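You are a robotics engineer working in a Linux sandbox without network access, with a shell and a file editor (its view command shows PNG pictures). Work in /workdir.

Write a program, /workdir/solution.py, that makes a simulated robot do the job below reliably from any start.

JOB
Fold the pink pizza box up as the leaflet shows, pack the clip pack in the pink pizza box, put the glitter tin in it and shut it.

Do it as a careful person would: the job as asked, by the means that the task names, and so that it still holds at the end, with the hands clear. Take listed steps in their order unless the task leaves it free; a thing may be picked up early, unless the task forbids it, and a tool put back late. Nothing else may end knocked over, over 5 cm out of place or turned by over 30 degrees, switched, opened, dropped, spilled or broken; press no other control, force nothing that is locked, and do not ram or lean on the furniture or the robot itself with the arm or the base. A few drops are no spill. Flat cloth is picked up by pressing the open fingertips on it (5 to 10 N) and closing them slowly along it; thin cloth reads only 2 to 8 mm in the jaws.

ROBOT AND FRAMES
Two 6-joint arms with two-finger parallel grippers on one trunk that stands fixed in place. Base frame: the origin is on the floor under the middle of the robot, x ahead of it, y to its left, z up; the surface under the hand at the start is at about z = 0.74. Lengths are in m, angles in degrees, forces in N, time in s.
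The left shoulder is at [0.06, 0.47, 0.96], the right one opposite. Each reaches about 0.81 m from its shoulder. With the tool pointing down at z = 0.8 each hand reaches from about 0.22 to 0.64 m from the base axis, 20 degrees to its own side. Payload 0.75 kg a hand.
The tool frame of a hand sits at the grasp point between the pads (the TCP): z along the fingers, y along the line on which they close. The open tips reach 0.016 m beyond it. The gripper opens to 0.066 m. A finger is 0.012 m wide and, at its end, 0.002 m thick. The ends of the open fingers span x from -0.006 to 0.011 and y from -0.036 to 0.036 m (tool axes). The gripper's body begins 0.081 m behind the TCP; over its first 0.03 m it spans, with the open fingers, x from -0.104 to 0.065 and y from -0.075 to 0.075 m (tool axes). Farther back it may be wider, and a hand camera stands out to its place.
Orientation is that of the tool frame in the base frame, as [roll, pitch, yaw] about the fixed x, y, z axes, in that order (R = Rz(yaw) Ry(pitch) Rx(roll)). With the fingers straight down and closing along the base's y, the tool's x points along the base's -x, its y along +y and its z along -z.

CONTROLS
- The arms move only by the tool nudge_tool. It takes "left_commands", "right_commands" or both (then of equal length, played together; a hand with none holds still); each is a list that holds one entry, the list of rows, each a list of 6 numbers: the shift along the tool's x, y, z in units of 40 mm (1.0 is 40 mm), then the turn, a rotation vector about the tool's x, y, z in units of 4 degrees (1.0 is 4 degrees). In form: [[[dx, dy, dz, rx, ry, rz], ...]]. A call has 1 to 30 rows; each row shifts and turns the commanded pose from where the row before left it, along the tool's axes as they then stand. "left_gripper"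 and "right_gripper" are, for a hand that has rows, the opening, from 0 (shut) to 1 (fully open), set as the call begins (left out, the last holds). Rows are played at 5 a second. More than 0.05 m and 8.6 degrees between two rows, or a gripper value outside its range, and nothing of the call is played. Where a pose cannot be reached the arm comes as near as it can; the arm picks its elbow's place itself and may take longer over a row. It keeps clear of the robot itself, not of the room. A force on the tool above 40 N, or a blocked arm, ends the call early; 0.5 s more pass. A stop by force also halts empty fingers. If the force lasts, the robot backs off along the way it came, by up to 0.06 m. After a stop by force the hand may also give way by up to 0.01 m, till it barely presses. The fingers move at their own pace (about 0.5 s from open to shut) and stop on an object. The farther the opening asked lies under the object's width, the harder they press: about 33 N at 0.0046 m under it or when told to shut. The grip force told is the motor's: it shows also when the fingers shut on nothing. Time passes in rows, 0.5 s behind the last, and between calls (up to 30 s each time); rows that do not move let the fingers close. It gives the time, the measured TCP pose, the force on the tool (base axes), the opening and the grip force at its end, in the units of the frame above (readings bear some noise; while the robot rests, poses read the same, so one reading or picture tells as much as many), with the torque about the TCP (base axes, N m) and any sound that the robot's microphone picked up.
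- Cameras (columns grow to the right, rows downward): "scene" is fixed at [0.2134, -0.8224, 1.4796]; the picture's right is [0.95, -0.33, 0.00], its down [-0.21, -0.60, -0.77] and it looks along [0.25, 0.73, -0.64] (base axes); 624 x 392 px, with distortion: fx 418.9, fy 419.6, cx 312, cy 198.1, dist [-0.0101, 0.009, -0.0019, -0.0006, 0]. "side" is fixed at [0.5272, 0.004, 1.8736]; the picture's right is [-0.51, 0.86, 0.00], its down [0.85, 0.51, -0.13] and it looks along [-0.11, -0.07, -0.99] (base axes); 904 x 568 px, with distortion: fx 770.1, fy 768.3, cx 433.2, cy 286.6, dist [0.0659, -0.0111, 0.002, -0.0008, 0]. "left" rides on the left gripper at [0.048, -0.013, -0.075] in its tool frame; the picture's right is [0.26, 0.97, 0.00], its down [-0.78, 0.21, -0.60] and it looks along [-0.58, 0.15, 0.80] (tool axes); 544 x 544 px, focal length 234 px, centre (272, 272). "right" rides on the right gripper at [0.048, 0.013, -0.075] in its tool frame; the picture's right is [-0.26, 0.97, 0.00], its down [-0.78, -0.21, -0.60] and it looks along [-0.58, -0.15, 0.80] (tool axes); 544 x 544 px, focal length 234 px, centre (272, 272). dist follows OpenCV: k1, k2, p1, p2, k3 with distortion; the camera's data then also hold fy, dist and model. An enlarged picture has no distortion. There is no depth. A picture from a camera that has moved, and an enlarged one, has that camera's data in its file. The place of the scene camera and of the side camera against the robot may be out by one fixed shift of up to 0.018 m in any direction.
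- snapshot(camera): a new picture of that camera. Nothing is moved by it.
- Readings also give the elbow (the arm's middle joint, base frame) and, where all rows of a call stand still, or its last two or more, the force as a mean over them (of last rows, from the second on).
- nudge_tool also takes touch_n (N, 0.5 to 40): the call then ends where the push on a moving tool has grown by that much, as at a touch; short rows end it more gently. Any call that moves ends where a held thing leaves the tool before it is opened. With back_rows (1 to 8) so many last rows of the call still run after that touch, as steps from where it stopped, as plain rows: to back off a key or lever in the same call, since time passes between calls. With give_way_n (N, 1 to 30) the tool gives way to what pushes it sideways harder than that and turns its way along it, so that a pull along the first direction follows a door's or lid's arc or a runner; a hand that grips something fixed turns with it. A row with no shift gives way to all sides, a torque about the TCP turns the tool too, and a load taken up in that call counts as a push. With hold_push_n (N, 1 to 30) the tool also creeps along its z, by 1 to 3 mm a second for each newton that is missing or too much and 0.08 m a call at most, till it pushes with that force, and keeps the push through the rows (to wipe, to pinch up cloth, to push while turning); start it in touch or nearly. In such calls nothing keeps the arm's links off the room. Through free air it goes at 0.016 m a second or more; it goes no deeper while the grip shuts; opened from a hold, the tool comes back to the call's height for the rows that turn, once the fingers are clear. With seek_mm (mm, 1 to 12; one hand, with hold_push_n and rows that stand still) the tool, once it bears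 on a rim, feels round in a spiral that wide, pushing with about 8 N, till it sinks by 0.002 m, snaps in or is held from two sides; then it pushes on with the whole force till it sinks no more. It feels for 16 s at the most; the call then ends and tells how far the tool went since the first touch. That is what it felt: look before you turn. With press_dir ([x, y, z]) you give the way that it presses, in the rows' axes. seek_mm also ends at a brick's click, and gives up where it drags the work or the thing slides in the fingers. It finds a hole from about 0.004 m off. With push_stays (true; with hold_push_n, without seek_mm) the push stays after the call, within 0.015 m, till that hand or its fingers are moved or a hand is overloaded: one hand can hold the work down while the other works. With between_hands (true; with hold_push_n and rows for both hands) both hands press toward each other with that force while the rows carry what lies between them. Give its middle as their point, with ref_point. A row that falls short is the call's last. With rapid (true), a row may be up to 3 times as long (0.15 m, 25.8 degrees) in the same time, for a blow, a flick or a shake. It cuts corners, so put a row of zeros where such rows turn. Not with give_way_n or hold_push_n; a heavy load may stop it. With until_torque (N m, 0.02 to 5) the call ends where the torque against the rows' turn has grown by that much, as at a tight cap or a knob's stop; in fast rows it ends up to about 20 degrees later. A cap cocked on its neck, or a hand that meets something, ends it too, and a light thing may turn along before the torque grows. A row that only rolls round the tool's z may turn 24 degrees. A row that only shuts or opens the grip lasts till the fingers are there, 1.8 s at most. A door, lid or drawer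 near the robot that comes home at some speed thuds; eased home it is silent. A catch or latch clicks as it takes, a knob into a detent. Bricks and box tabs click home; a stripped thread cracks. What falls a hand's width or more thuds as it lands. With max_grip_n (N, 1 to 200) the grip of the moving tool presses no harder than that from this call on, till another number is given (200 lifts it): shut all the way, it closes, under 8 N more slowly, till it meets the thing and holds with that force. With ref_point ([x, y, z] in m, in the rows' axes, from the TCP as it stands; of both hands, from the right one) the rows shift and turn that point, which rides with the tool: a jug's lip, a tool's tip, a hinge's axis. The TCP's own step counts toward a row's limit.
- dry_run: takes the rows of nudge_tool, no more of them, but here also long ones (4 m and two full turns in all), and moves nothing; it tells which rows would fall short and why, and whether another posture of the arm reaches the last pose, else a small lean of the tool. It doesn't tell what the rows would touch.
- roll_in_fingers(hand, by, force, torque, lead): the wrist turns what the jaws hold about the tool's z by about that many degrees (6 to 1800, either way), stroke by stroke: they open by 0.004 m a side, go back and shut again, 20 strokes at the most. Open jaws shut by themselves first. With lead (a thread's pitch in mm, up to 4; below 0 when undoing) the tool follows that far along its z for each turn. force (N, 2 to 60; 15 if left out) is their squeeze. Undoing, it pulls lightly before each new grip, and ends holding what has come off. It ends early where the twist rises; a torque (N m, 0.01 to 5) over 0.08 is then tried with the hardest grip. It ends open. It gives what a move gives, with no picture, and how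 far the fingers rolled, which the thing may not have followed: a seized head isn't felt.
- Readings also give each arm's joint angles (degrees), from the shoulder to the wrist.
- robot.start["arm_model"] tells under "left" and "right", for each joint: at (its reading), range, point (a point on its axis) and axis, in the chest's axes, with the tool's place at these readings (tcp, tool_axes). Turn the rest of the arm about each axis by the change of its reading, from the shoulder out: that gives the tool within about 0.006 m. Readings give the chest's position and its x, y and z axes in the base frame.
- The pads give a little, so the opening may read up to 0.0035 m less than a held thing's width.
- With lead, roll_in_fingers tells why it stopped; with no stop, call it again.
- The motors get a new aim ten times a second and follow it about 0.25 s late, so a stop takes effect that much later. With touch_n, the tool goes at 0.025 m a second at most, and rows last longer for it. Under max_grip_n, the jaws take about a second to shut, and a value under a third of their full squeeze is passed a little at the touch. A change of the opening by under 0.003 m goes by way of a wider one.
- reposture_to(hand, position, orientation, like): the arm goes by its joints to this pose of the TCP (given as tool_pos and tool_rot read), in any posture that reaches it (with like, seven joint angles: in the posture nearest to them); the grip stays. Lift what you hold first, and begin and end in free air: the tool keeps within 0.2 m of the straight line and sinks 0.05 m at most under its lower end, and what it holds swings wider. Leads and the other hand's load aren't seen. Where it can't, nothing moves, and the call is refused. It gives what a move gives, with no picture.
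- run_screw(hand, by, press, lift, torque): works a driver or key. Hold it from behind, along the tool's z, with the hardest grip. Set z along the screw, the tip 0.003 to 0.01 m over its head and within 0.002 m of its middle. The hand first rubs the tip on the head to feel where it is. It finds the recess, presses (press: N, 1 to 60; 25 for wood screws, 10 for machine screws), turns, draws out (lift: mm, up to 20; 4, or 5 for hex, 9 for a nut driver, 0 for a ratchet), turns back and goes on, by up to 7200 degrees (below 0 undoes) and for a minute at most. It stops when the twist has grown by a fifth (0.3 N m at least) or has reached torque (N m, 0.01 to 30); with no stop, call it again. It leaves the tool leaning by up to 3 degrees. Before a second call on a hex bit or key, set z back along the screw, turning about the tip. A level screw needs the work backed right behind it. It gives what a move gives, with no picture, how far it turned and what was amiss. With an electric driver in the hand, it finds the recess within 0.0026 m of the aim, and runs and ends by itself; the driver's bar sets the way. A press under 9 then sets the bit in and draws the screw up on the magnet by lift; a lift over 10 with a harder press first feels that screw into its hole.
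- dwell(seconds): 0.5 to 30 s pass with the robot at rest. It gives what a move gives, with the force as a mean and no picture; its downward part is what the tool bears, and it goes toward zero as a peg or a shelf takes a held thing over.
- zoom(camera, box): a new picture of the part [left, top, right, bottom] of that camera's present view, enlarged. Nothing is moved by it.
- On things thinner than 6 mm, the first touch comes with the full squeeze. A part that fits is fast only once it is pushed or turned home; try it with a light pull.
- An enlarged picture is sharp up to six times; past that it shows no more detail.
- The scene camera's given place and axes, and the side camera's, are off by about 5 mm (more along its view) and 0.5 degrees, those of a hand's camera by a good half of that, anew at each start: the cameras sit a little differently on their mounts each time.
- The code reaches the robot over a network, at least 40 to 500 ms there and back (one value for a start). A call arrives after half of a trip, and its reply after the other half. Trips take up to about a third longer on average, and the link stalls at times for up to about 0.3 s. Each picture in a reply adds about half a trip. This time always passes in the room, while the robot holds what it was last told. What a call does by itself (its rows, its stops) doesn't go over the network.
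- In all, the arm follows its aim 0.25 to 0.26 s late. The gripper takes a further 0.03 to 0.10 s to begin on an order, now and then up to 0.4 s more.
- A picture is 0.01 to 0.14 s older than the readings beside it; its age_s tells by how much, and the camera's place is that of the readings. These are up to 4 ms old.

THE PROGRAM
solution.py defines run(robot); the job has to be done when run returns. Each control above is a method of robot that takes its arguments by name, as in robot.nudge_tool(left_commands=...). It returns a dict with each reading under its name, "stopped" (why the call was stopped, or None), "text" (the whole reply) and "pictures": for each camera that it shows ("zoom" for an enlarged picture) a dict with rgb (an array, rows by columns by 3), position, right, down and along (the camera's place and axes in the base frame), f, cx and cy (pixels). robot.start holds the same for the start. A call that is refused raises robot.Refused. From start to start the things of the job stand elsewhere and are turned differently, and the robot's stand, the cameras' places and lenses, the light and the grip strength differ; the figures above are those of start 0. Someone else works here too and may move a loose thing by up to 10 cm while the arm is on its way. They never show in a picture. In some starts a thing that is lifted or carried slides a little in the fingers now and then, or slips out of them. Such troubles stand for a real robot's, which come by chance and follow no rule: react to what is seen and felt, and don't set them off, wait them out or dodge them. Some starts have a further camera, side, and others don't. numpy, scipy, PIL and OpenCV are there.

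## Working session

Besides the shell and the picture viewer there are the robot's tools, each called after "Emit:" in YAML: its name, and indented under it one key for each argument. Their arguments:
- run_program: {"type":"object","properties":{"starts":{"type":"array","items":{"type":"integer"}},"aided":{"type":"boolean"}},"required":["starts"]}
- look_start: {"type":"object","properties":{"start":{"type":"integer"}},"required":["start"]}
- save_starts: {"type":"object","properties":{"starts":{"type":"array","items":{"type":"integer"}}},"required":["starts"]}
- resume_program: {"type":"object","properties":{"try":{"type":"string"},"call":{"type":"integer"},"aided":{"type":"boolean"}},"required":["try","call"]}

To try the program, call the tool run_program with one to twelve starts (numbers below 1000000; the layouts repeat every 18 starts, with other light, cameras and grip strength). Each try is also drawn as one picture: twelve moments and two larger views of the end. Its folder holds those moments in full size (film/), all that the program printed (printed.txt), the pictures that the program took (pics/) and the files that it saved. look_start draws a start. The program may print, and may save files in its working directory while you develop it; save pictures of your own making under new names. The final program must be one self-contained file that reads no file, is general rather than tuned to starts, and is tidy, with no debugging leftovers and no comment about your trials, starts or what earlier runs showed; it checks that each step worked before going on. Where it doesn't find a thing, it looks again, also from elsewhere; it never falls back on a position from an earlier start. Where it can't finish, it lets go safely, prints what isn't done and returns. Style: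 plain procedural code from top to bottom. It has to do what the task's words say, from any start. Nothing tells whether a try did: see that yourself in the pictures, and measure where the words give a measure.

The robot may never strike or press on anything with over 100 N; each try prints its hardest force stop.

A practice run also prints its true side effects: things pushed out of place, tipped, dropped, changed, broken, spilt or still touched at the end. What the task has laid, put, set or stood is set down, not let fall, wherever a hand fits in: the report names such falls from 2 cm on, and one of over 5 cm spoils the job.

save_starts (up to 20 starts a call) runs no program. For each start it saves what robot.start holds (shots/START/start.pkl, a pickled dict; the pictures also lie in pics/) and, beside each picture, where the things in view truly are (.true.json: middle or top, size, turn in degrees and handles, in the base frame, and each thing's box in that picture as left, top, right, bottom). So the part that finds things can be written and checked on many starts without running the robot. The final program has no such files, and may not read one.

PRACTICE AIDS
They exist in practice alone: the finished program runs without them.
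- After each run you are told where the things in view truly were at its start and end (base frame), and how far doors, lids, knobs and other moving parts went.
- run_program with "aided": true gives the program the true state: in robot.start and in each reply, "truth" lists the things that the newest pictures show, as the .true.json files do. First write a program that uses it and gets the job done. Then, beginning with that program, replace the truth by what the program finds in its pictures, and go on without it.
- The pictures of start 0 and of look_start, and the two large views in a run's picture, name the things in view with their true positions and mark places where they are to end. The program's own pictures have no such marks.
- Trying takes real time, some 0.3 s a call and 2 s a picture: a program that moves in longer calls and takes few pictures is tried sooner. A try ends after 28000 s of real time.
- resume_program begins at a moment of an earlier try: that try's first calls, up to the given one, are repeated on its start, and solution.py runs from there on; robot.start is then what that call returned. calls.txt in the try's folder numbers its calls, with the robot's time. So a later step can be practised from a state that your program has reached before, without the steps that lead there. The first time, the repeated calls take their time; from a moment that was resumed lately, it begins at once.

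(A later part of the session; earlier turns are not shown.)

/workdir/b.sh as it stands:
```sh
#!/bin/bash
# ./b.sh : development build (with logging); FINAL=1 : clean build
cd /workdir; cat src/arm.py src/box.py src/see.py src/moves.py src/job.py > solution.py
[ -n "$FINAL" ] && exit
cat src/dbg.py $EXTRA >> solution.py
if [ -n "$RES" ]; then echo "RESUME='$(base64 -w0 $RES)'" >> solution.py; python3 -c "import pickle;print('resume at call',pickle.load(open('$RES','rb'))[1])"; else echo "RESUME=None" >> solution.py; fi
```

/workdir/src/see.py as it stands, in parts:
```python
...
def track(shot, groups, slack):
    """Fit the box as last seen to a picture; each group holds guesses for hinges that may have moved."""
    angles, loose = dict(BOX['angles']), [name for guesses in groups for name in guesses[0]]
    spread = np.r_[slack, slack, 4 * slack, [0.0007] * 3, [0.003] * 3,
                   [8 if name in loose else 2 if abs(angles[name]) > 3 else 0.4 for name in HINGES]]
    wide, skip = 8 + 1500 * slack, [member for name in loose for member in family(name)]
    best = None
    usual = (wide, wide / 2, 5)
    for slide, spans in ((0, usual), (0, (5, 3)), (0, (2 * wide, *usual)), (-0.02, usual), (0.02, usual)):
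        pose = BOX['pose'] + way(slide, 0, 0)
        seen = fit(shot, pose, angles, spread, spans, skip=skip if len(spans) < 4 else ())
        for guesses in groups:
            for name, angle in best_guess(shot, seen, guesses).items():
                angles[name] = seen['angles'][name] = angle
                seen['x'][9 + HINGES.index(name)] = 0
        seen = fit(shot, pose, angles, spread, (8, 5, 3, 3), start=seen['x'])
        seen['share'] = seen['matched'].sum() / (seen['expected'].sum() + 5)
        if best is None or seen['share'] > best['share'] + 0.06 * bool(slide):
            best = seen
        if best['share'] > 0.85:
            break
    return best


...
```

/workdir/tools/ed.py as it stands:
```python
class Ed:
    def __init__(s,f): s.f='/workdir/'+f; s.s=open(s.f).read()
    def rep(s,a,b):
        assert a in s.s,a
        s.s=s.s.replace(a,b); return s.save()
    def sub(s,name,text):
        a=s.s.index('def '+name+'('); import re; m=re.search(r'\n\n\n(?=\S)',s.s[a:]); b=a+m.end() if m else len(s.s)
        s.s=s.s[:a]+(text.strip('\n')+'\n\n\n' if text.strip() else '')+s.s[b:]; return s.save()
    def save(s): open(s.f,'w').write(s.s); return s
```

```bash
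cd /workdir && python3 - <<'E'
import sys; sys.path.insert(0,'tools')
from ed import Ed
e=Ed('src/see.py')
e.rep("""    best = None
    usual = (wide, wide / 2, 5)
""","""    best, usual = None, (wide, wide / 2, 5)
""")
E
./b.sh && python3 -c "import ast;ast.parse(open('solution.py').read())"
```

```text
(no output)
```

Emit:
run_program:
  starts: [220,221,222,223,224,225,226,227,228,229,230,231]
  aided: true

```text
start 220: the program ran to its end; ended at 995 s after 526 calls; force stops 2, the hardest at 47 N; side effects: none; picture: runs/042_start220/film.png
truly, at the start (base frame, m): pink pizza box middle [0.376, -0.162, 0.741], turned -160.0 degrees; clip pack middle [0.384, 0.262, 0.754], turned -2.0 degrees; pink pizza box inside top [0.376, -0.164, 0.743], turned -160.0 degrees; glitter tin middle [0.372, 0.138, 0.754], turned -16.0 degrees; pink pizza box back wall middle [0.42, -0.286, 0.741], turned to -0.0 degrees (shut 90.0, open 0.0); pink pizza box right side middle [0.257, -0.206, 0.741], turned to 0.0 degrees (shut 90.0, open 0.0); pink pizza box inner wall middle [0.312, 0.013, 0.741], turned to 0.0 degrees (shut 90.0, open 0.0); pink pizza box wall top middle [0.321, -0.013, 0.741], turned to -0.0 degrees (shut 90.0, open 0.0); pink pizza box right back ear middle [0.302, -0.328, 0.741], turned to 0.0 degrees (shut 90.0, open 0.0); pink pizza box front wall middle [0.331, -0.039, 0.741], turned to -0.0 degrees (shut 90.0, open 0.0); pink pizza box left side middle [0.494, -0.119, 0.741], turned to 0.0 degrees (shut 90.0, open 0.0); goods tray middle [0.379, 0.208, 0.745], turned -6.0 degrees; pink pizza box left back ear middle [0.539, -0.242, 0.741], turned to 0.0 degrees (shut 90.0, open 0.0); pink pizza box right front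 ear middle [0.212, -0.081, 0.741], turned to -0.0 degrees (shut 90.0, open 0.0); pink pizza box left front ear middle [0.449, 0.005, 0.741], turned to -0.0 degrees (shut 90.0, open 0.0); pink pizza box lid middle [0.464, -0.404, 0.741], turned to 0.0 degrees (shut 90.0, open 0.0)
truly, at the end (base frame, m): pink pizza box middle [0.393, -0.088, 0.741], turned -179.0 degrees; clip pack middle [0.352, -0.072, 0.753], turned -178.0 degrees; pink pizza box inside top [0.393, -0.089, 0.743], turned -179.0 degrees; glitter tin middle [0.436, -0.054, 0.753], turned 61.0 degrees; goods tray middle [0.379, 0.208, 0.745], turned -6.0 degrees; pink pizza box wall top middle [0.391, 0.016, 0.791], turned to 82.7 degrees (shut 90.0, open 0.0); pink pizza box right front ear middle [0.318, 0.014, 0.766], turned to 89.6 degrees (shut 90.0, open 0.0); pink pizza box front wall middle [0.391, 0.019, 0.766], turned to 89.5 degrees (shut 90.0, open 0.0); pink pizza box inner wall middle [0.391, 0.012, 0.767], turned to 96.4 degrees (shut 90.0, open 0.0); pink pizza box lid flap middle [0.391, 0.009, 0.764], turned to 88.9 degrees (shut 90.0, open 0.0); pink pizza box right back ear middle [0.321, -0.192, 0.766], turned to 90.6 degrees (shut 90.0, open 0.0); pink pizza box back wall middle [0.395, -0.194, 0.766], turned to 90.4 degrees (shut 90.0, open 0.0); pink pizza box left front ear middle [0.463, 0.017, 0.766], turned to 89.6 degrees (shut 90.0, open 0.0); pink pizza box left back ear middle [0.469, -0.189, 0.766], turned to 89.9 degrees (shut 90.0, open 0.0); pink pizza box lid middle [0.393, -0.092, 0.787], turned to 91.4 degrees (shut 90.0, open 0.0); pink pizza box right side middle [0.291, -0.09, 0.766], turned to 89.4 degrees (shut 90.0, open 0.0)
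truly, parts that move: pink pizza box back wall turns from 90 (shut) to 0 (open) degrees: -0 at the start, -0.6 to 90.6 on the way, 90.4 at the end; pink pizza box right side turns from 90 (shut) to 0 (open) degrees: 0 at the start, 0 to 153.7 on the way, 89.4 at the end; pink pizza box inner wall turns from 90 (shut) to 0 (open) degrees: 0 at the start, 0 to 109.2 on the way, 96.4 at the end; pink pizza box wall top turns from 90 (shut) to 0 (open) degrees: -0 at the start, -0.4 to 98.3 on the way, 82.7 at the end; pink pizza box right back ear turns from 90 (shut) to 0 (open) degrees: 0 at the start, -53.3 to 172 on the way, 90.6 at the end; pink pizza box front wall turns from 90 (shut) to 0 (open) degrees: -0 at the start, -0.7 to 90.6 on the way, 89.5 at the end; pink pizza box left side turns from 90 (shut) to 0 (open) degrees: 0 at the start, 0 to 149.1 on the way, 89.4 at the end; pink pizza box left back ear turns from 90 (shut) to 0 (open) degrees: 0 at the start, -31.4 to 164.3 on the way, 89.9 at the end
The box is folded, packed and shut.

start 221: the program ran to its end; ended at 812 s after 537 calls; force stops 2, the hardest at 44 N; side effects: none; picture: runs/042_start221/film.png
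truly, at the start (base frame, m): pink pizza box middle [0.357, -0.105, 0.741], turned -175.0 degrees; clip pack middle [0.447, 0.214, 0.754], turned 115.0 degrees; pink pizza box inside top [0.357, -0.106, 0.743], turned -175.0 degrees; glitter tin middle [0.564, 0.258, 0.754], turned 101.0 degrees; goods tray middle [0.499, 0.234, 0.745], turned 111.0 degrees; pink pizza box inner wall middle [0.339, 0.081, 0.741], turned to 0.0 degrees (shut 90.0, open 0.0); pink pizza box right side middle [0.231, -0.116, 0.741], turned to 0.0 degrees (shut 90.0, open 0.0); pink pizza box back wall middle [0.369, -0.235, 0.741], turned to -0.0 degrees (shut 90.0, open 0.0); pink pizza box wall top middle [0.342, 0.054, 0.741], turned to -0.0 degrees (shut 90.0, open 0.0); pink pizza box right back ear middle [0.244, -0.246, 0.741], turned to 0.0 degrees (shut 90.0, open 0.0); pink pizza box left front ear middle [0.47, 0.039, 0.741], turned to -0.0 degrees (shut 90.0, open 0.0); pink pizza box front wall middle [0.345, 0.026, 0.741], turned to -0.0 degrees (shut 90.0, open 0.0); pink pizza box left side middle [0.482, -0.093, 0.741], turned to 0.0 degrees (shut 90.0, open 0.0); pink pizza box right front ear middle [0.219, 0.016, 0.741], turned to -0.0 degrees (shut 90.0, open 0.0); pink pizza box left back ear middle [0.494, -0.223, 0.741], turned to 0.0 degrees (shut 90.0, open 0.0); pink pizza box lid middle [0.381, -0.361, 0.741], turned to 0.0 degrees (shut 90.0, open 0.0)
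truly, at the end (base frame, m): pink pizza box middle [0.397, -0.078, 0.741], turned -177.0 degrees; clip pack middle [0.355, -0.066, 0.753], turned -177.0 degrees; pink pizza box inside top [0.397, -0.079, 0.743], turned -177.0 degrees; glitter tin middle [0.437, -0.042, 0.753], turned 132.0 degrees; pink pizza box wall top middle [0.391, 0.026, 0.791], turned to 81.2 degrees (shut 90.0, open 0.0); pink pizza box right front ear middle [0.319, 0.022, 0.766], turned to 89.6 degrees (shut 90.0, open 0.0); pink pizza box front wall middle [0.391, 0.029, 0.766], turned to 89.5 degrees (shut 90.0, open 0.0); pink pizza box inner wall middle [0.392, 0.022, 0.767], turned to 97.9 degrees (shut 90.0, open 0.0); pink pizza box lid flap middle [0.392, 0.019, 0.764], turned to 88.9 degrees (shut 90.0, open 0.0); goods tray middle [0.499, 0.234, 0.745], turned 111.0 degrees; pink pizza box left front ear middle [0.464, 0.03, 0.766], turned to 89.6 degrees (shut 90.0, open 0.0); pink pizza box right back ear middle [0.329, -0.185, 0.766], turned to 89.9 degrees (shut 90.0, open 0.0); pink pizza box back wall middle [0.403, -0.184, 0.766], turned to 90.4 degrees (shut 90.0, open 0.0); pink pizza box left back ear middle [0.477, -0.177, 0.766], turned to 90.0 degrees (shut 90.0, open 0.0); pink pizza box lid middle [0.397, -0.082, 0.787], turned to 91.4 degrees (shut 90.0, open 0.0); pink pizza box right side middle [0.296, -0.083, 0.766], turned to 90.0 degrees (shut 90.0, open 0.0)
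truly, parts that move: pink pizza box inner wall turns from 90 (shut) to 0 (open) degrees: 0 at the start, 0 to 109.1 on the way, 97.9 at the end; pink pizza box right side turns from 90 (shut) to 0 (open) degrees: 0 at the start, 0 to 159.6 on the way, 90 at the end; pink pizza box back wall turns from 90 (shut) to 0 (open) degrees: -0 at the start, -0.6 to 90.5 on the way, 90.4 at the end; pink pizza box wall top turns from 90 (shut) to 0 (open) degrees: -0 at the start, -0.4 to 96.9 on the way, 81.2 at the end; pink pizza box right back ear turns from 90 (shut) to 0 (open) degrees: 0 at the start, -71.7 to 171.4 on the way, 89.9 at the end; pink pizza box left front ear turns from 90 (shut) to 0 (open) degrees: -0 at the start, -28.6 to 167.9 on the way, 89.6 at the end; pink pizza box front wall turns from 90 (shut) to 0 (open) degrees: -0 at the start, -0.3 to 90.6 on the way, 89.5 at the end; pink pizza box left side turns from 90 (shut) to 0 (open) degrees: 0 at the start, 0 to 149.1 on the way, 89.4 at the end
The box is folded, packed and shut.

start 222: the program ran to its end; ended at 1051 s after 578 calls; force stops 2, the hardest at 44 N; side effects: none; picture: runs/042_start222/film.png
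truly, at the start (base frame, m): pink pizza box middle [0.311, -0.076, 0.741], turned -157.0 degrees; clip pack middle [0.344, 0.34, 0.754], turned 58.0 degrees; pink pizza box inside top [0.311, -0.077, 0.743], turned -157.0 degrees; glitter tin middle [0.445, 0.266, 0.754], turned 44.0 degrees; goods tray middle [0.388, 0.307, 0.745], turned 54.0 degrees; pink pizza box front wall middle [0.259, 0.045, 0.741], turned to -0.0 degrees (shut 90.0, open 0.0); pink pizza box wall top middle [0.248, 0.071, 0.741], turned to -0.0 degrees (shut 90.0, open 0.0); pink pizza box inner wall middle [0.237, 0.096, 0.741], turned to 0.0 degrees (shut 90.0, open 0.0); pink pizza box right side middle [0.195, -0.126, 0.741], turned to 0.0 degrees (shut 90.0, open 0.0); pink pizza box left side middle [0.427, -0.026, 0.741], turned to 0.0 degrees (shut 90.0, open 0.0); pink pizza box left front ear middle [0.374, 0.096, 0.741], turned to -0.0 degrees (shut 90.0, open 0.0); pink pizza box back wall middle [0.362, -0.196, 0.741], turned to -0.0 degrees (shut 90.0, open 0.0); pink pizza box right back ear middle [0.246, -0.246, 0.741], turned to 0.0 degrees (shut 90.0, open 0.0); pink pizza box left back ear middle [0.478, -0.146, 0.741], turned to 0.0 degrees (shut 90.0, open 0.0); box leaflet middle [0.649, -0.143, 0.873], turned -84.0 degrees
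truly, at the end (base frame, m): pink pizza box middle [0.404, -0.096, 0.741], turned -177.0 degrees; clip pack middle [0.362, -0.082, 0.753], turned -178.0 degrees; pink pizza box inside top [0.404, -0.098, 0.743], turned -177.0 degrees; glitter tin middle [0.445, -0.059, 0.753], turned 123.0 degrees; goods tray middle [0.388, 0.307, 0.745], turned 54.0 degrees; pink pizza box wall top middle [0.399, 0.008, 0.791], turned to 82.4 degrees (shut 90.0, open 0.0); pink pizza box front wall middle [0.398, 0.011, 0.766], turned to 89.5 degrees (shut 90.0, open 0.0); pink pizza box inner wall middle [0.399, 0.004, 0.767], turned to 96.7 degrees (shut 90.0, open 0.0); pink pizza box right back ear middle [0.335, -0.202, 0.766], turned to 90.5 degrees (shut 90.0, open 0.0); pink pizza box lid flap middle [0.399, 0.0, 0.764], turned to 88.9 degrees (shut 90.0, open 0.0); pink pizza box back wall middle [0.409, -0.202, 0.766], turned to 90.3 degrees (shut 90.0, open 0.0); pink pizza box left front ear middle [0.471, 0.011, 0.766], turned to 89.6 degrees (shut 90.0, open 0.0); pink pizza box left back ear middle [0.483, -0.193, 0.766], turned to 94.2 degrees (shut 90.0, open 0.0); pink pizza box lid middle [0.404, -0.101, 0.787], turned to 91.4 degrees (shut 90.0, open 0.0); pink pizza box right side middle [0.302, -0.101, 0.766], turned to 89.5 degrees (shut 90.0, open 0.0); pink pizza box right lid wing middle [0.307, -0.103, 0.768], turned to 91.6 degrees (shut 90.0, open 0.0)
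truly, parts that move: pink pizza box front wall turns from 90 (shut) to 0 (open) degrees: -0 at the start, -0.6 to 90.6 on the way, 89.5 at the end; pink pizza box wall top turns from 90 (shut) to 0 (open) degrees: -0 at the start, -0.3 to 97.2 on the way, 82.4 at the end; pink pizza box inner wall turns from 90 (shut) to 0 (open) degrees: 0 at the start, 0 to 110 on the way, 96.7 at the end; pink pizza box right side turns from 90 (shut) to 0 (open) degrees: 0 at the start, 0 to 154.7 on the way, 89.5 at the end; pink pizza box left side turns from 90 (shut) to 0 (open) degrees: 0 at the start, 0 to 147.9 on the way, 89.5 at the end; pink pizza box left front ear turns from 90 (shut) to 0 (open) degrees: -0 at the start, -27 to 167.1 on the way, 89.6 at the end; pink pizza box back wall turns from 90 (shut) to 0 (open) degrees: -0 at the start, -0.4 to 90.8 on the way, 90.3 at the end; pink pizza box right back ear turns from 90 (shut) to 0 (open) degrees: 0 at the start, -49.5 to 172 on the way, 90.5 at the end
Setback at the back ears: the far back ear does not stay in.
Setback at the back ears: the far back ear does not stay in.
The box is folded, packed and shut.

start 223: the program ran to its end; ended at 868 s after 592 calls; force stops 2, the hardest at 40 N; side effects: none; picture: runs/042_start223/film.png
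truly, at the start (base frame, m): pink pizza box middle [0.302, -0.176, 0.741], turned -171.0 degrees; clip pack middle [0.33, 0.13, 0.754], turned -154.0 degrees; pink pizza box inside top [0.302, -0.178, 0.743], turned -171.0 degrees; glitter tin middle [0.283, 0.245, 0.754], turned -168.0 degrees; pink pizza box left side middle [0.426, -0.157, 0.741], turned to 0.0 degrees (shut 90.0, open 0.0); pink pizza box back wall middle [0.322, -0.306, 0.741], turned to -0.0 degrees (shut 90.0, open 0.0); pink pizza box left back ear middle [0.446, -0.286, 0.741], turned to 0.0 degrees (shut 90.0, open 0.0); pink pizza box front wall middle [0.282, -0.046, 0.741], turned to -0.0 degrees (shut 90.0, open 0.0); pink pizza box left front ear middle [0.406, -0.026, 0.741], turned to -0.0 degrees (shut 90.0, open 0.0); pink pizza box right side middle [0.177, -0.195, 0.741], turned to 0.0 degrees (shut 90.0, open 0.0); goods tray middle [0.309, 0.181, 0.745], turned -158.0 degrees; pink pizza box wall top middle [0.277, -0.019, 0.741], turned to -0.0 degrees (shut 90.0, open 0.0); pink pizza box inner wall middle [0.273, 0.008, 0.741], turned to 0.0 degrees (shut 90.0, open 0.0); pink pizza box right back ear middle [0.197, -0.325, 0.741], turned to 0.0 degrees (shut 90.0, open 0.0); pink pizza box lid middle [0.341, -0.431, 0.741], turned to 0.0 degrees (shut 90.0, open 0.0); pink pizza box left lid wing middle [0.456, -0.416, 0.741], turned to 0.0 degrees (shut 90.0, open 0.0)
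truly, at the end (base frame, m): pink pizza box middle [0.393, -0.095, 0.741], turned -179.0 degrees; clip pack middle [0.349, -0.084, 0.753], turned -180.0 degrees; pink pizza box inside top [0.393, -0.096, 0.743], turned -179.0 degrees; glitter tin middle [0.438, -0.064, 0.753], turned -88.0 degrees; goods tray middle [0.309, 0.181, 0.745], turned -158.0 degrees; pink pizza box wall top middle [0.391, 0.009, 0.791], turned to 81.0 degrees (shut 90.0, open 0.0); pink pizza box right front ear middle [0.32, 0.008, 0.765], turned to 89.6 degrees (shut 90.0, open 0.0); pink pizza box front wall middle [0.391, 0.012, 0.766], turned to 89.5 degrees (shut 90.0, open 0.0); pink pizza box inner wall middle [0.392, 0.005, 0.767], turned to 98.0 degrees (shut 90.0, open 0.0); pink pizza box right back ear middle [0.322, -0.199, 0.765], turned to 89.5 degrees (shut 90.0, open 0.0); pink pizza box lid flap middle [0.392, 0.001, 0.764], turned to 87.0 degrees (shut 90.0, open 0.0); pink pizza box back wall middle [0.395, -0.202, 0.766], turned to 88.8 degrees (shut 90.0, open 0.0); pink pizza box left front ear middle [0.464, 0.01, 0.766], turned to 89.6 degrees (shut 90.0, open 0.0); pink pizza box left back ear middle [0.469, -0.197, 0.766], turned to 89.5 degrees (shut 90.0, open 0.0); pink pizza box right side middle [0.292, -0.096, 0.766], turned to 91.2 degrees (shut 90.0, open 0.0); pink pizza box lid middle [0.393, -0.101, 0.787], turned to 93.1 degrees (shut 90.0, open 0.0)
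truly, parts that move: pink pizza box left side turns from 90 (shut) to 0 (open) degrees: 0 at the start, 0 to 146.1 on the way, 90.3 at the end; pink pizza box back wall turns from 90 (shut) to 0 (open) degrees: -0 at the start, -0.2 to 90.7 on the way, 88.8 at the end; pink pizza box left back ear turns from 90 (shut) to 0 (open) degrees: 0 at the start, -23 to 171.3 on the way, 89.5 at the end; pink pizza box front wall turns from 90 (shut) to 0 (open) degrees: -0 at the start, -0.1 to 91 on the way, 89.5 at the end; pink pizza box left front ear turns from 90 (shut) to 0 (open) degrees: -0 at the start, -22.7 to 165.6 on the way, 89.6 at the end; pink pizza box right side turns from 90 (shut) to 0 (open) degrees: 0 at the start, 0 to 156.1 on the way, 91.2 at the end; pink pizza box wall top turns from 90 (shut) to 0 (open) degrees: -0 at the start, -0.4 to 97.7 on the way, 81 at the end; pink pizza box inner wall turns from 90 (shut) to 0 (open) degrees: 0 at the start, 0 to 109.6 on the way, 98 at the end
Setback at the inner wall and its tabs: the tabs have not clicked home.
The box is folded, packed and shut.

start 224: the program ran to its end; ended at 760 s after 522 calls; force stops 2, the hardest at 43 N; side effects: none; picture: runs/042_start224/film.png
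truly, at the start (base frame, m): pink pizza box middle [0.28, -0.071, 0.741], turned -169.0 degrees; clip pack middle [0.404, 0.321, 0.754], turned -70.0 degrees; pink pizza box inside top [0.281, -0.073, 0.743], turned -169.0 degrees; glitter tin middle [0.284, 0.286, 0.754], turned -84.0 degrees; goods tray middle [0.351, 0.306, 0.745], turned -74.0 degrees; pink pizza box left front ear middle [0.379, 0.083, 0.741], turned to -0.0 degrees (shut 90.0, open 0.0); pink pizza box front wall middle [0.255, 0.058, 0.741], turned to -0.0 degrees (shut 90.0, open 0.0); pink pizza box wall top middle [0.25, 0.085, 0.741], turned to -0.0 degrees (shut 90.0, open 0.0); pink pizza box left side middle [0.404, -0.047, 0.741], turned to 0.0 degrees (shut 90.0, open 0.0); pink pizza box inner wall middle [0.245, 0.112, 0.741], turned to 0.0 degrees (shut 90.0, open 0.0); pink pizza box right side middle [0.156, -0.095, 0.741], turned to 0.0 degrees (shut 90.0, open 0.0); pink pizza box back wall middle [0.305, -0.2, 0.741], turned to -0.0 degrees (shut 90.0, open 0.0); pink pizza box left back ear middle [0.429, -0.175, 0.741], turned to 0.0 degrees (shut 90.0, open 0.0); pink pizza box right back ear middle [0.181, -0.223, 0.741], turned to 0.0 degrees (shut 90.0, open 0.0); box leaflet middle [0.638, -0.066, 0.873], turned -80.0 degrees; pink pizza box lid middle [0.329, -0.324, 0.741], turned to 0.0 degrees (shut 90.0, open 0.0)
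truly, at the end (base frame, m): pink pizza box middle [0.39, -0.093, 0.741], turned -179.0 degrees; clip pack middle [0.349, -0.077, 0.753], turned -178.0 degrees; pink pizza box inside top [0.39, -0.095, 0.743], turned -179.0 degrees; glitter tin middle [0.432, -0.059, 0.753], turned -7.0 degrees; goods tray middle [0.351, 0.306, 0.745], turned -74.0 degrees; pink pizza box wall top middle [0.387, 0.01, 0.791], turned to 80.8 degrees (shut 90.0, open 0.0); pink pizza box front wall middle [0.387, 0.014, 0.766], turned to 89.5 degrees (shut 90.0, open 0.0); pink pizza box inner wall middle [0.387, 0.006, 0.768], turned to 98.3 degrees (shut 90.0, open 0.0); pink pizza box right back ear middle [0.318, -0.198, 0.766], turned to 89.8 degrees (shut 90.0, open 0.0); pink pizza box lid flap middle [0.387, 0.003, 0.764], turned to 88.9 degrees (shut 90.0, open 0.0); pink pizza box back wall middle [0.393, -0.2, 0.766], turned to 90.3 degrees (shut 90.0, open 0.0); pink pizza box left front ear middle [0.459, 0.012, 0.766], turned to 89.6 degrees (shut 90.0, open 0.0); pink pizza box left back ear middle [0.466, -0.195, 0.766], turned to 89.8 degrees (shut 90.0, open 0.0); pink pizza box lid middle [0.39, -0.098, 0.787], turned to 91.5 degrees (shut 90.0, open 0.0); pink pizza box right side middle [0.288, -0.096, 0.766], turned to 89.5 degrees (shut 90.0, open 0.0); pink pizza box right lid wing middle [0.292, -0.098, 0.768], turned to 87.9 degrees (shut 90.0, open 0.0)
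truly, parts that move: pink pizza box left front ear turns from 90 (shut) to 0 (open) degrees: -0 at the start, -30.4 to 166.9 on the way, 89.6 at the end; pink pizza box front wall turns from 90 (shut) to 0 (open) degrees: -0 at the start, -0.3 to 90.6 on the way, 89.5 at the end; pink pizza box wall top turns from 90 (shut) to 0 (open) degrees: -0 at the start, -0.4 to 97.2 on the way, 80.8 at the end; pink pizza box left side turns from 90 (shut) to 0 (open) degrees: 0 at the start, 0 to 149.6 on the way, 90.4 at the end; pink pizza box inner wall turns from 90 (shut) to 0 (open) degrees: 0 at the start, 0 to 110.1 on the way, 98.3 at the end; pink pizza box right side turns from 90 (shut) to 0 (open) degrees: 0 at the start, 0 to 155.5 on the way, 89.5 at the end; pink pizza box back wall turns from 90 (shut) to 0 (open) degrees: -0 at the start, -0.2 to 90.6 on the way, 90.3 at the end; pink pizza box left back ear turns from 90 (shut) to 0 (open) degrees: 0 at the start, -30.7 to 169.2 on the way, 89.8 at the end
The box is folded, packed and shut.

start 225: the program ran to its end; ended at 890 s after 567 calls; force stops 4, the hardest at 46 N; side effects: none; picture: runs/042_start225/film.png
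truly, at the start (base frame, m): pink pizza box middle [0.342, -0.159, 0.741], turned 161.0 degrees; clip pack middle [0.538, 0.189, 0.754], turned -101.0 degrees; pink pizza box inside top [0.341, -0.16, 0.743], turned 161.0 degrees; glitter tin middle [0.418, 0.221, 0.754], turned -115.0 degrees; pink pizza box left side middle [0.461, -0.2, 0.741], turned to 0.0 degrees (shut 90.0, open 0.0); pink pizza box back wall middle [0.299, -0.283, 0.741], turned to -0.0 degrees (shut 90.0, open 0.0); pink pizza box front wall middle [0.384, -0.034, 0.741], turned to -0.0 degrees (shut 90.0, open 0.0); pink pizza box left back ear middle [0.419, -0.323, 0.741], turned to 0.0 degrees (shut 90.0, open 0.0); pink pizza box right side middle [0.223, -0.118, 0.741], turned to 0.0 degrees (shut 90.0, open 0.0); pink pizza box left front ear middle [0.504, -0.074, 0.741], turned to -0.0 degrees (shut 90.0, open 0.0); pink pizza box wall top middle [0.393, -0.008, 0.741], turned to -0.0 degrees (shut 90.0, open 0.0); pink pizza box inner wall middle [0.402, 0.018, 0.741], turned to 0.0 degrees (shut 90.0, open 0.0); pink pizza box right front ear middle [0.266, 0.007, 0.741], turned to 0.0 degrees (shut 90.0, open 0.0); goods tray middle [0.485, 0.203, 0.745], turned -105.0 degrees; pink pizza box right back ear middle [0.18, -0.242, 0.741], turned to 0.0 degrees (shut 90.0, open 0.0); pink pizza box lid middle [0.259, -0.402, 0.741], turned to -0.0 degrees (shut 90.0, open 0.0)
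truly, at the end (base frame, m): pink pizza box middle [0.399, -0.101, 0.741], turned -179.0 degrees; clip pack middle [0.355, -0.086, 0.753], turned -179.0 degrees; pink pizza box inside top [0.399, -0.102, 0.743], turned -179.0 degrees; glitter tin middle [0.44, -0.064, 0.753], turned -36.0 degrees; goods tray middle [0.485, 0.203, 0.745], turned -105.0 degrees; pink pizza box wall top middle [0.397, 0.003, 0.791], turned to 81.5 degrees (shut 90.0, open 0.0); pink pizza box right front ear middle [0.325, 0.001, 0.766], turned to 89.6 degrees (shut 90.0, open 0.0); pink pizza box front wall middle [0.397, 0.006, 0.766], turned to 89.5 degrees (shut 90.0, open 0.0); pink pizza box right back ear middle [0.328, -0.206, 0.766], turned to 89.6 degrees (shut 90.0, open 0.0); pink pizza box inner wall middle [0.397, -0.001, 0.767], turned to 97.6 degrees (shut 90.0, open 0.0); pink pizza box lid flap middle [0.397, -0.004, 0.764], turned to 88.4 degrees (shut 90.0, open 0.0); pink pizza box back wall middle [0.402, -0.207, 0.766], turned to 89.9 degrees (shut 90.0, open 0.0); pink pizza box left front ear middle [0.469, 0.005, 0.766], turned to 89.6 degrees (shut 90.0, open 0.0); pink pizza box left back ear middle [0.476, -0.202, 0.766], turned to 89.6 degrees (shut 90.0, open 0.0); pink pizza box lid middle [0.399, -0.106, 0.787], turned to 91.9 degrees (shut 90.0, open 0.0); pink pizza box right side middle [0.298, -0.103, 0.766], turned to 89.9 degrees (shut 90.0, open 0.0)
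truly, parts that move: pink pizza box left side turns from 90 (shut) to 0 (open) degrees: 0 at the start, 0 to 148.6 on the way, 89.5 at the end; pink pizza box back wall turns from 90 (shut) to 0 (open) degrees: -0 at the start, -0.4 to 90.6 on the way, 89.9 at the end; pink pizza box front wall turns from 90 (shut) to 0 (open) degrees: -0 at the start, -0.4 to 90.9 on the way, 89.5 at the end; pink pizza box left back ear turns from 90 (shut) to 0 (open) degrees: 0 at the start, -27.9 to 163.7 on the way, 89.6 at the end; pink pizza box right side turns from 90 (shut) to 0 (open) degrees: 0 at the start, 0 to 148.6 on the way, 89.9 at the end; pink pizza box left front ear turns from 90 (shut) to 0 (open) degrees: -0 at the start, -27.8 to 168.5 on the way, 89.6 at the end; pink pizza box wall top turns from 90 (shut) to 0 (open) degrees: -0 at the start, -0.5 to 98.5 on the way, 81.5 at the end; pink pizza box inner wall turns from 90 (shut) to 0 (open) degrees: 0 at the start, 0 to 110.1 on the way, 97.6 at the end
Setback at finding the blank: the flat blank is not seen clearly.
The box is folded, packed and shut.

start 226: the program ran to its end; ended at 894 s after 513 calls; force stops 3, the hardest at 45 N; side effects: none; picture: runs/042_start226/film.png
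truly, at the start (base frame, m): pink pizza box middle [0.344, -0.058, 0.741], turned -166.0 degrees; clip pack middle [0.417, 0.264, 0.754], turned -103.0 degrees; pink pizza box inside top [0.344, -0.06, 0.743], turned -166.0 degrees; glitter tin middle [0.297, 0.3, 0.754], turned -117.0 degrees; goods tray middle [0.364, 0.28, 0.745], turned -107.0 degrees; pink pizza box left side middle [0.466, -0.026, 0.741], turned to 0.0 degrees (shut 90.0, open 0.0); pink pizza box front wall middle [0.311, 0.069, 0.741], turned to -0.0 degrees (shut 90.0, open 0.0); pink pizza box right side middle [0.222, -0.09, 0.741], turned to 0.0 degrees (shut 90.0, open 0.0); pink pizza box back wall middle [0.377, -0.185, 0.741], turned to -0.0 degrees (shut 90.0, open 0.0); pink pizza box wall top middle [0.304, 0.096, 0.741], turned to -0.0 degrees (shut 90.0, open 0.0); pink pizza box left front ear middle [0.433, 0.102, 0.741], turned to -0.0 degrees (shut 90.0, open 0.0); pink pizza box inner wall middle [0.297, 0.123, 0.741], turned to 0.0 degrees (shut 90.0, open 0.0); pink pizza box right front ear middle [0.189, 0.039, 0.741], turned to -0.0 degrees (shut 90.0, open 0.0); pink pizza box left back ear middle [0.498, -0.153, 0.741], turned to 0.0 degrees (shut 90.0, open 0.0); pink pizza box right back ear middle [0.254, -0.216, 0.741], turned to 0.0 degrees (shut 90.0, open 0.0); pink pizza box lid middle [0.408, -0.307, 0.741], turned to 0.0 degrees (shut 90.0, open 0.0)
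truly, at the end (base frame, m): pink pizza box middle [0.394, -0.094, 0.741], turned -179.0 degrees; clip pack middle [0.353, -0.079, 0.753], turned 1.0 degrees; glitter tin middle [0.437, -0.058, 0.753], turned -40.0 degrees; goods tray middle [0.364, 0.28, 0.745], turned -107.0 degrees; pink pizza box wall top middle [0.392, 0.01, 0.791], turned to 83.8 degrees (shut 90.0, open 0.0); pink pizza box right front ear middle [0.32, 0.008, 0.766], turned to 89.6 degrees (shut 90.0, open 0.0); pink pizza box front wall middle [0.392, 0.013, 0.766], turned to 89.4 degrees (shut 90.0, open 0.0); pink pizza box inner wall middle [0.392, 0.006, 0.767], turned to 95.3 degrees (shut 90.0, open 0.0); pink pizza box right back ear middle [0.323, -0.199, 0.766], turned to 89.7 degrees (shut 90.0, open 0.0); pink pizza box lid flap middle [0.392, 0.002, 0.764], turned to 88.7 degrees (shut 90.0, open 0.0); pink pizza box back wall middle [0.397, -0.2, 0.766], turned to 90.2 degrees (shut 90.0, open 0.0); pink pizza box left front ear middle [0.464, 0.011, 0.766], turned to 89.6 degrees (shut 90.0, open 0.0); pink pizza box left back ear middle [0.471, -0.195, 0.766], turned to 89.7 degrees (shut 90.0, open 0.0); pink pizza box lid middle [0.395, -0.099, 0.787], turned to 91.6 degrees (shut 90.0, open 0.0); pink pizza box right side middle [0.293, -0.096, 0.766], turned to 90.5 degrees (shut 90.0, open 0.0); pink pizza box right lid wing middle [0.298, -0.098, 0.768], turned to 91.0 degrees (shut 90.0, open 0.0)
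truly, parts that move: pink pizza box left side turns from 90 (shut) to 0 (open) degrees: 0 at the start, 0 to 150.4 on the way, 90.4 at the end; pink pizza box front wall turns from 90 (shut) to 0 (open) degrees: -0 at the start, -0.3 to 90.6 on the way, 89.4 at the end; pink pizza box right side turns from 90 (shut) to 0 (open) degrees: 0 at the start, 0 to 157 on the way, 90.5 at the end; pink pizza box back wall turns from 90 (shut) to 0 (open) degrees: -0 at the start, -0.5 to 90.6 on the way, 90.2 at the end; pink pizza box wall top turns from 90 (shut) to 0 (open) degrees: -0 at the start, -0.4 to 97.7 on the way, 83.8 at the end; pink pizza box left front ear turns from 90 (shut) to 0 (open) degrees: -0 at the start, -33.4 to 170.7 on the way, 89.6 at the end; pink pizza box inner wall turns from 90 (shut) to 0 (open) degrees: 0 at the start, 0 to 109.8 on the way, 95.3 at the end; pink pizza box right front ear turns from 90 (shut) to 0 (open) degrees: -0 at the start, -61.9 to 172 on the way, 89.6 at the end
The box is folded, packed and shut.

start 227: the program ran to its end; ended at 932 s after 557 calls; force stops 1, the hardest at 40 N; side effects: none; picture: runs/042_start227/film.png
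truly, at the start (base frame, m): pink pizza box middle [0.309, -0.148, 0.741], turned -179.0 degrees; clip pack middle [0.384, 0.26, 0.754], turned -49.0 degrees; pink pizza box inside top [0.309, -0.15, 0.743], turned -179.0 degrees; glitter tin middle [0.284, 0.185, 0.754], turned -63.0 degrees; pink pizza box left back ear middle [0.437, -0.276, 0.741], turned to 0.0 degrees (shut 90.0, open 0.0); pink pizza box left side middle [0.435, -0.145, 0.741], turned to 0.0 degrees (shut 90.0, open 0.0); pink pizza box back wall middle [0.311, -0.279, 0.741], turned to -0.0 degrees (shut 90.0, open 0.0); box leaflet middle [0.636, -0.301, 0.873], turned -95.0 degrees; pink pizza box left lid wing middle [0.431, -0.406, 0.741], turned to 0.0 degrees (shut 90.0, open 0.0); pink pizza box lid middle [0.314, -0.405, 0.741], turned to 0.0 degrees (shut 90.0, open 0.0); pink pizza box left front ear middle [0.432, -0.013, 0.741], turned to -0.0 degrees (shut 90.0, open 0.0); pink pizza box inner wall middle [0.305, 0.038, 0.741], turned to 0.0 degrees (shut 90.0, open 0.0); pink pizza box right back ear middle [0.186, -0.281, 0.741], turned to 0.0 degrees (shut 90.0, open 0.0); pink pizza box front wall middle [0.306, -0.017, 0.741], turned to -0.0 degrees (shut 90.0, open 0.0); goods tray middle [0.34, 0.227, 0.745], turned -53.0 degrees; pink pizza box right side middle [0.182, -0.151, 0.741], turned to 0.0 degrees (shut 90.0, open 0.0)
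truly, at the end (base frame, m): pink pizza box middle [0.403, -0.08, 0.741], turned -173.0 degrees; clip pack middle [0.358, -0.071, 0.753], turned -174.0 degrees; pink pizza box inside top [0.403, -0.082, 0.743], turned -173.0 degrees; glitter tin middle [0.447, -0.047, 0.753], turned 20.0 degrees; pink pizza box lid flap middle [0.431, -0.32, 0.958], turned to 73.2 degrees (shut 90.0, open 0.0); pink pizza box right lid wing middle [0.325, -0.275, 0.871], turned to 82.9 degrees (shut 90.0, open 0.0); pink pizza box lid middle [0.426, -0.278, 0.858], turned to 17.8 degrees (shut 90.0, open 0.0); pink pizza box left lid wing middle [0.52, -0.253, 0.871], turned to 91.4 degrees (shut 90.0, open 0.0); goods tray middle [0.34, 0.227, 0.745], turned -53.0 degrees; pink pizza box wall top middle [0.391, 0.023, 0.791], turned to 82.3 degrees (shut 90.0, open 0.0); pink pizza box front wall middle [0.39, 0.026, 0.766], turned to 89.5 degrees (shut 90.0, open 0.0); pink pizza box inner wall middle [0.391, 0.019, 0.767], turned to 96.8 degrees (shut 90.0, open 0.0); pink pizza box right front ear middle [0.319, 0.014, 0.766], turned to 89.6 degrees (shut 90.0, open 0.0); pink pizza box left front ear middle [0.463, 0.031, 0.766], turned to 89.6 degrees (shut 90.0, open 0.0); pink pizza box right back ear middle [0.341, -0.192, 0.766], turned to 88.6 degrees (shut 90.0, open 0.0); pink pizza box back wall middle [0.417, -0.205, 0.757], turned to 39.3 degrees (shut 90.0, open 0.0)
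truly, parts that move: pink pizza box left back ear turns from 90 (shut) to 0 (open) degrees: 0 at the start, -16.7 to 168.8 on the way, 86.7 at the end; pink pizza box left side turns from 90 (shut) to 0 (open) degrees: 0 at the start, 0 to 144.1 on the way, 89.1 at the end; pink pizza box back wall turns from 90 (shut) to 0 (open) degrees: -0 at the start, -0.2 to 91 on the way, 39.3 at the end; pink pizza box left lid wing turns from 90 (shut) to 0 (open) degrees: 0 at the start, 0 to 168 on the way, 91.4 at the end; pink pizza box lid turns from 90 (shut) to 0 (open) degrees: 0 at the start, -1.9 to 40.6 on the way, 17.8 at the end; pink pizza box left front ear turns from 90 (shut) to 0 (open) degrees: -0 at the start, -16.3 to 168.9 on the way, 89.6 at the end; pink pizza box inner wall turns from 90 (shut) to 0 (open) degrees: 0 at the start, 0 to 109.8 on the way, 96.8 at the end; pink pizza box right back ear turns from 90 (shut) to 0 (open) degrees: 0 at the start, -44.2 to 172 on the way, 88.6 at the end
Setback at shutting the lid: the lid sticks on its way.
Setback at shutting the lid: the lid sticks on its way.
Setback at shutting the lid: the lid sticks on its way.
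Setback at shutting the lid: the lid sticks on its way.
Not done: shutting the lid.

start 228: the program ran to its end; ended at 782 s after 533 calls; force stops 1, the hardest at 42 N; side effects: none; picture: runs/042_start228/film.png
truly, at the start (base frame, m): pink pizza box middle [0.384, -0.129, 0.741], turned 151.0 degrees; clip pack middle [0.544, 0.258, 0.754], turned -33.0 degrees; pink pizza box inside top [0.383, -0.131, 0.743], turned 151.0 degrees; glitter tin middle [0.469, 0.159, 0.754], turned -47.0 degrees; pink pizza box right side middle [0.274, -0.068, 0.741], turned to 0.0 degrees (shut 90.0, open 0.0); pink pizza box back wall middle [0.32, -0.244, 0.741], turned to -0.0 degrees (shut 90.0, open 0.0); pink pizza box right back ear middle [0.21, -0.182, 0.741], turned to 0.0 degrees (shut 90.0, open 0.0); pink pizza box left side middle [0.494, -0.191, 0.741], turned to 0.0 degrees (shut 90.0, open 0.0); pink pizza box front wall middle [0.448, -0.015, 0.741], turned to -0.0 degrees (shut 90.0, open 0.0); pink pizza box left back ear middle [0.43, -0.305, 0.741], turned to 0.0 degrees (shut 90.0, open 0.0); pink pizza box right front ear middle [0.339, 0.048, 0.741], turned to 0.0 degrees (shut 90.0, open 0.0); pink pizza box wall top middle [0.462, 0.01, 0.741], turned to -0.0 degrees (shut 90.0, open 0.0); pink pizza box lid middle [0.258, -0.354, 0.741], turned to -0.0 degrees (shut 90.0, open 0.0); pink pizza box right lid wing middle [0.155, -0.3, 0.741], turned to 0.0 degrees (shut 90.0, open 0.0); pink pizza box inner wall middle [0.475, 0.033, 0.741], turned to 0.0 degrees (shut 90.0, open 0.0); pink pizza box left front ear middle [0.558, -0.075, 0.741], turned to -0.0 degrees (shut 90.0, open 0.0)
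truly, at the end (base frame, m): pink pizza box middle [0.395, -0.096, 0.741], turned -178.0 degrees; clip pack middle [0.35, -0.088, 0.753], turned -178.0 degrees; pink pizza box inside top [0.395, -0.098, 0.743], turned -178.0 degrees; glitter tin middle [0.432, -0.06, 0.753], turned 30.0 degrees; pink pizza box wall top middle [0.391, 0.007, 0.791], turned to 82.4 degrees (shut 90.0, open 0.0); pink pizza box right front ear middle [0.319, 0.004, 0.766], turned to 89.6 degrees (shut 90.0, open 0.0); pink pizza box front wall middle [0.391, 0.01, 0.766], turned to 89.5 degrees (shut 90.0, open 0.0); pink pizza box right back ear middle [0.325, -0.202, 0.766], turned to 89.7 degrees (shut 90.0, open 0.0); pink pizza box inner wall middle [0.391, 0.003, 0.767], turned to 96.7 degrees (shut 90.0, open 0.0); goods tray middle [0.511, 0.214, 0.745], turned -37.0 degrees; pink pizza box lid flap middle [0.391, 0.0, 0.764], turned to 88.8 degrees (shut 90.0, open 0.0); pink pizza box back wall middle [0.399, -0.203, 0.766], turned to 90.2 degrees (shut 90.0, open 0.0); pink pizza box left front ear middle [0.463, 0.01, 0.766], turned to 89.6 degrees (shut 90.0, open 0.0); pink pizza box lid middle [0.395, -0.101, 0.787], turned to 91.5 degrees (shut 90.0, open 0.0); pink pizza box right side middle [0.293, -0.1, 0.766], turned to 90.3 degrees (shut 90.0, open 0.0); pink pizza box right lid wing middle [0.298, -0.102, 0.768], turned to 90.1 degrees (shut 90.0, open 0.0)
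truly, parts that move: pink pizza box right side turns from 90 (shut) to 0 (open) degrees: 0 at the start, 0 to 159.8 on the way, 90.3 at the end; pink pizza box back wall turns from 90 (shut) to 0 (open) degrees: -0 at the start, -0.2 to 90.6 on the way, 90.2 at the end; pink pizza box right back ear turns from 90 (shut) to 0 (open) degrees: 0 at the start, -65.3 to 169.2 on the way, 89.7 at the end; pink pizza box left side turns from 90 (shut) to 0 (open) degrees: 0 at the start, 0 to 148.2 on the way, 89.5 at the end; pink pizza box front wall turns from 90 (shut) to 0 (open) degrees: -0 at the start, -0.5 to 90.7 on the way, 89.5 at the end; pink pizza box left back ear turns from 90 (shut) to 0 (open) degrees: 0 at the start, -27.9 to 171.5 on the way, 89.7 at the end; pink pizza box right front ear turns from 90 (shut) to 0 (open) degrees: 0 at the start, -64.9 to 172 on the way, 89.6 at the end; pink pizza box wall top turns from 90 (shut) to 0 (open) degrees: -0 at the start, -0.6 to 98.3 on the way, 82.4 at the end
The box is folded, packed and shut.

start 229: the program ran to its end; ended at 845 s after 577 calls; force stops 2, the hardest at 46 N; side effects: none; picture: runs/042_start229/film.png
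truly, at the start (base frame, m): pink pizza box middle [0.315, -0.176, 0.741], turned -169.0 degrees; clip pack middle [0.421, 0.137, 0.754], turned -143.0 degrees; pink pizza box inside top [0.315, -0.178, 0.743], turned -169.0 degrees; glitter tin middle [0.352, 0.241, 0.754], turned -157.0 degrees; goods tray middle [0.391, 0.183, 0.745], turned -147.0 degrees; pink pizza box front wall middle [0.289, -0.048, 0.741], turned to -0.0 degrees (shut 90.0, open 0.0); pink pizza box wall top middle [0.284, -0.02, 0.741], turned to -0.0 degrees (shut 90.0, open 0.0); pink pizza box left front ear middle [0.412, -0.022, 0.741], turned to -0.0 degrees (shut 90.0, open 0.0); pink pizza box inner wall middle [0.278, 0.006, 0.741], turned to 0.0 degrees (shut 90.0, open 0.0); pink pizza box left side middle [0.439, -0.152, 0.741], turned to 0.0 degrees (shut 90.0, open 0.0); pink pizza box right side middle [0.191, -0.201, 0.741], turned to 0.0 degrees (shut 90.0, open 0.0); pink pizza box back wall middle [0.341, -0.305, 0.741], turned to -0.0 degrees (shut 90.0, open 0.0); pink pizza box left back ear middle [0.464, -0.28, 0.741], turned to 0.0 degrees (shut 90.0, open 0.0); pink pizza box right back ear middle [0.217, -0.329, 0.741], turned to 0.0 degrees (shut 90.0, open 0.0); box leaflet middle [0.708, -0.182, 0.873], turned -87.0 degrees
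truly, at the end (base frame, m): pink pizza box middle [0.397, -0.089, 0.741], turned -178.0 degrees; clip pack middle [0.354, -0.072, 0.753], turned 1.0 degrees; glitter tin middle [0.437, -0.053, 0.753], turned -80.0 degrees; goods tray middle [0.389, 0.182, 0.745], turned -147.0 degrees; pink pizza box wall top middle [0.394, 0.014, 0.791], turned to 83.0 degrees (shut 90.0, open 0.0); pink pizza box front wall middle [0.394, 0.017, 0.766], turned to 89.5 degrees (shut 90.0, open 0.0); pink pizza box inner wall middle [0.394, 0.01, 0.767], turned to 96.1 degrees (shut 90.0, open 0.0); pink pizza box lid flap middle [0.394, 0.006, 0.764], turned to 86.8 degrees (shut 90.0, open 0.0); pink pizza box right back ear middle [0.326, -0.195, 0.766], turned to 89.5 degrees (shut 90.0, open 0.0); pink pizza box back wall middle [0.4, -0.197, 0.766], turned to 88.7 degrees (shut 90.0, open 0.0); pink pizza box left front ear middle [0.466, 0.016, 0.766], turned to 89.6 degrees (shut 90.0, open 0.0); pink pizza box left back ear middle [0.474, -0.19, 0.766], turned to 89.5 degrees (shut 90.0, open 0.0); pink pizza box lid middle [0.397, -0.096, 0.787], turned to 93.2 degrees (shut 90.0, open 0.0); pink pizza box right side middle [0.296, -0.093, 0.766], turned to 90.4 degrees (shut 90.0, open 0.0); pink pizza box right lid wing middle [0.3, -0.096, 0.768], turned to 89.3 degrees (shut 90.0, open 0.0); pink pizza box left side middle [0.499, -0.086, 0.766], turned to 89.6 degrees (shut 90.0, open 0.0)
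truly, parts that move: pink pizza box front wall turns from 90 (shut) to 0 (open) degrees: -0 at the start, -0.6 to 90.7 on the way, 89.5 at the end; pink pizza box wall top turns from 90 (shut) to 0 (open) degrees: -0 at the start, -0.4 to 98 on the way, 83 at the end; pink pizza box left front ear turns from 90 (shut) to 0 (open) degrees: -0 at the start, -23.8 to 165.8 on the way, 89.6 at the end; pink pizza box inner wall turns from 90 (shut) to 0 (open) degrees: 0 at the start, 0 to 110 on the way, 96.1 at the end; pink pizza box left side turns from 90 (shut) to 0 (open) degrees: 0 at the start, 0 to 146.7 on the way, 89.6 at the end; pink pizza box right side turns from 90 (shut) to 0 (open) degrees: 0 at the start, 0 to 161.5 on the way, 90.4 at the end; pink pizza box back wall turns from 90 (shut) to 0 (open) degrees: -0 at the start, -0.2 to 90.6 on the way, 88.7 at the end; pink pizza box left back ear turns from 90 (shut) to 0 (open) degrees: 0 at the start, -24.1 to 171.7 on the way, 89.5 at the end
The box is folded, packed and shut.

start 230: the program ran to its end; ended at 844 s after 556 calls; force stops 4, the hardest at 44 N; side effects: none; picture: runs/042_start230/film.png
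truly, at the start (base frame, m): pink pizza box middle [0.344, -0.098, 0.741], turned 172.0 degrees; clip pack middle [0.412, 0.201, 0.754], turned 103.0 degrees; pink pizza box inside top [0.344, -0.1, 0.743], turned 172.0 degrees; glitter tin middle [0.535, 0.221, 0.754], turned 89.0 degrees; pink pizza box back wall middle [0.326, -0.228, 0.741], turned to -0.0 degrees (shut 90.0, open 0.0); pink pizza box right side middle [0.219, -0.081, 0.741], turned to 0.0 degrees (shut 90.0, open 0.0); pink pizza box left side middle [0.469, -0.116, 0.741], turned to 0.0 degrees (shut 90.0, open 0.0); pink pizza box front wall middle [0.363, 0.032, 0.741], turned to -0.0 degrees (shut 90.0, open 0.0); pink pizza box right back ear middle [0.201, -0.21, 0.741], turned to 0.0 degrees (shut 90.0, open 0.0); pink pizza box wall top middle [0.366, 0.059, 0.741], turned to -0.0 degrees (shut 90.0, open 0.0); pink pizza box left back ear middle [0.451, -0.245, 0.741], turned to 0.0 degrees (shut 90.0, open 0.0); pink pizza box inner wall middle [0.37, 0.086, 0.741], turned to 0.0 degrees (shut 90.0, open 0.0); pink pizza box right front ear middle [0.238, 0.051, 0.741], turned to -0.0 degrees (shut 90.0, open 0.0); pink pizza box left front ear middle [0.487, 0.015, 0.741], turned to -0.0 degrees (shut 90.0, open 0.0); goods tray middle [0.466, 0.21, 0.745], turned 99.0 degrees; pink pizza box lid middle [0.308, -0.353, 0.741], turned to 0.0 degrees (shut 90.0, open 0.0)
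truly, at the end (base frame, m): pink pizza box middle [0.393, -0.091, 0.741], turned -178.0 degrees; clip pack middle [0.347, -0.075, 0.753], turned -178.0 degrees; glitter tin middle [0.43, -0.057, 0.753], turned 121.0 degrees; goods tray middle [0.466, 0.21, 0.745], turned 99.0 degrees; pink pizza box wall top middle [0.389, 0.013, 0.791], turned to 82.6 degrees (shut 90.0, open 0.0); pink pizza box right front ear middle [0.317, 0.01, 0.766], turned to 89.6 degrees (shut 90.0, open 0.0); pink pizza box front wall middle [0.389, 0.016, 0.766], turned to 89.5 degrees (shut 90.0, open 0.0); pink pizza box inner wall middle [0.389, 0.009, 0.767], turned to 96.5 degrees (shut 90.0, open 0.0); pink pizza box lid flap middle [0.389, 0.005, 0.764], turned to 88.0 degrees (shut 90.0, open 0.0); pink pizza box right back ear middle [0.322, -0.196, 0.766], turned to 91.3 degrees (shut 90.0, open 0.0); pink pizza box back wall middle [0.397, -0.198, 0.766], turned to 89.7 degrees (shut 90.0, open 0.0); pink pizza box left front ear middle [0.462, 0.015, 0.766], turned to 89.6 degrees (shut 90.0, open 0.0); pink pizza box left back ear middle [0.471, -0.191, 0.766], turned to 90.8 degrees (shut 90.0, open 0.0); pink pizza box lid middle [0.393, -0.096, 0.787], turned to 92.2 degrees (shut 90.0, open 0.0); pink pizza box right side middle [0.291, -0.094, 0.766], turned to 89.5 degrees (shut 90.0, open 0.0); pink pizza box right lid wing middle [0.296, -0.097, 0.768], turned to 89.7 degrees (shut 90.0, open 0.0)
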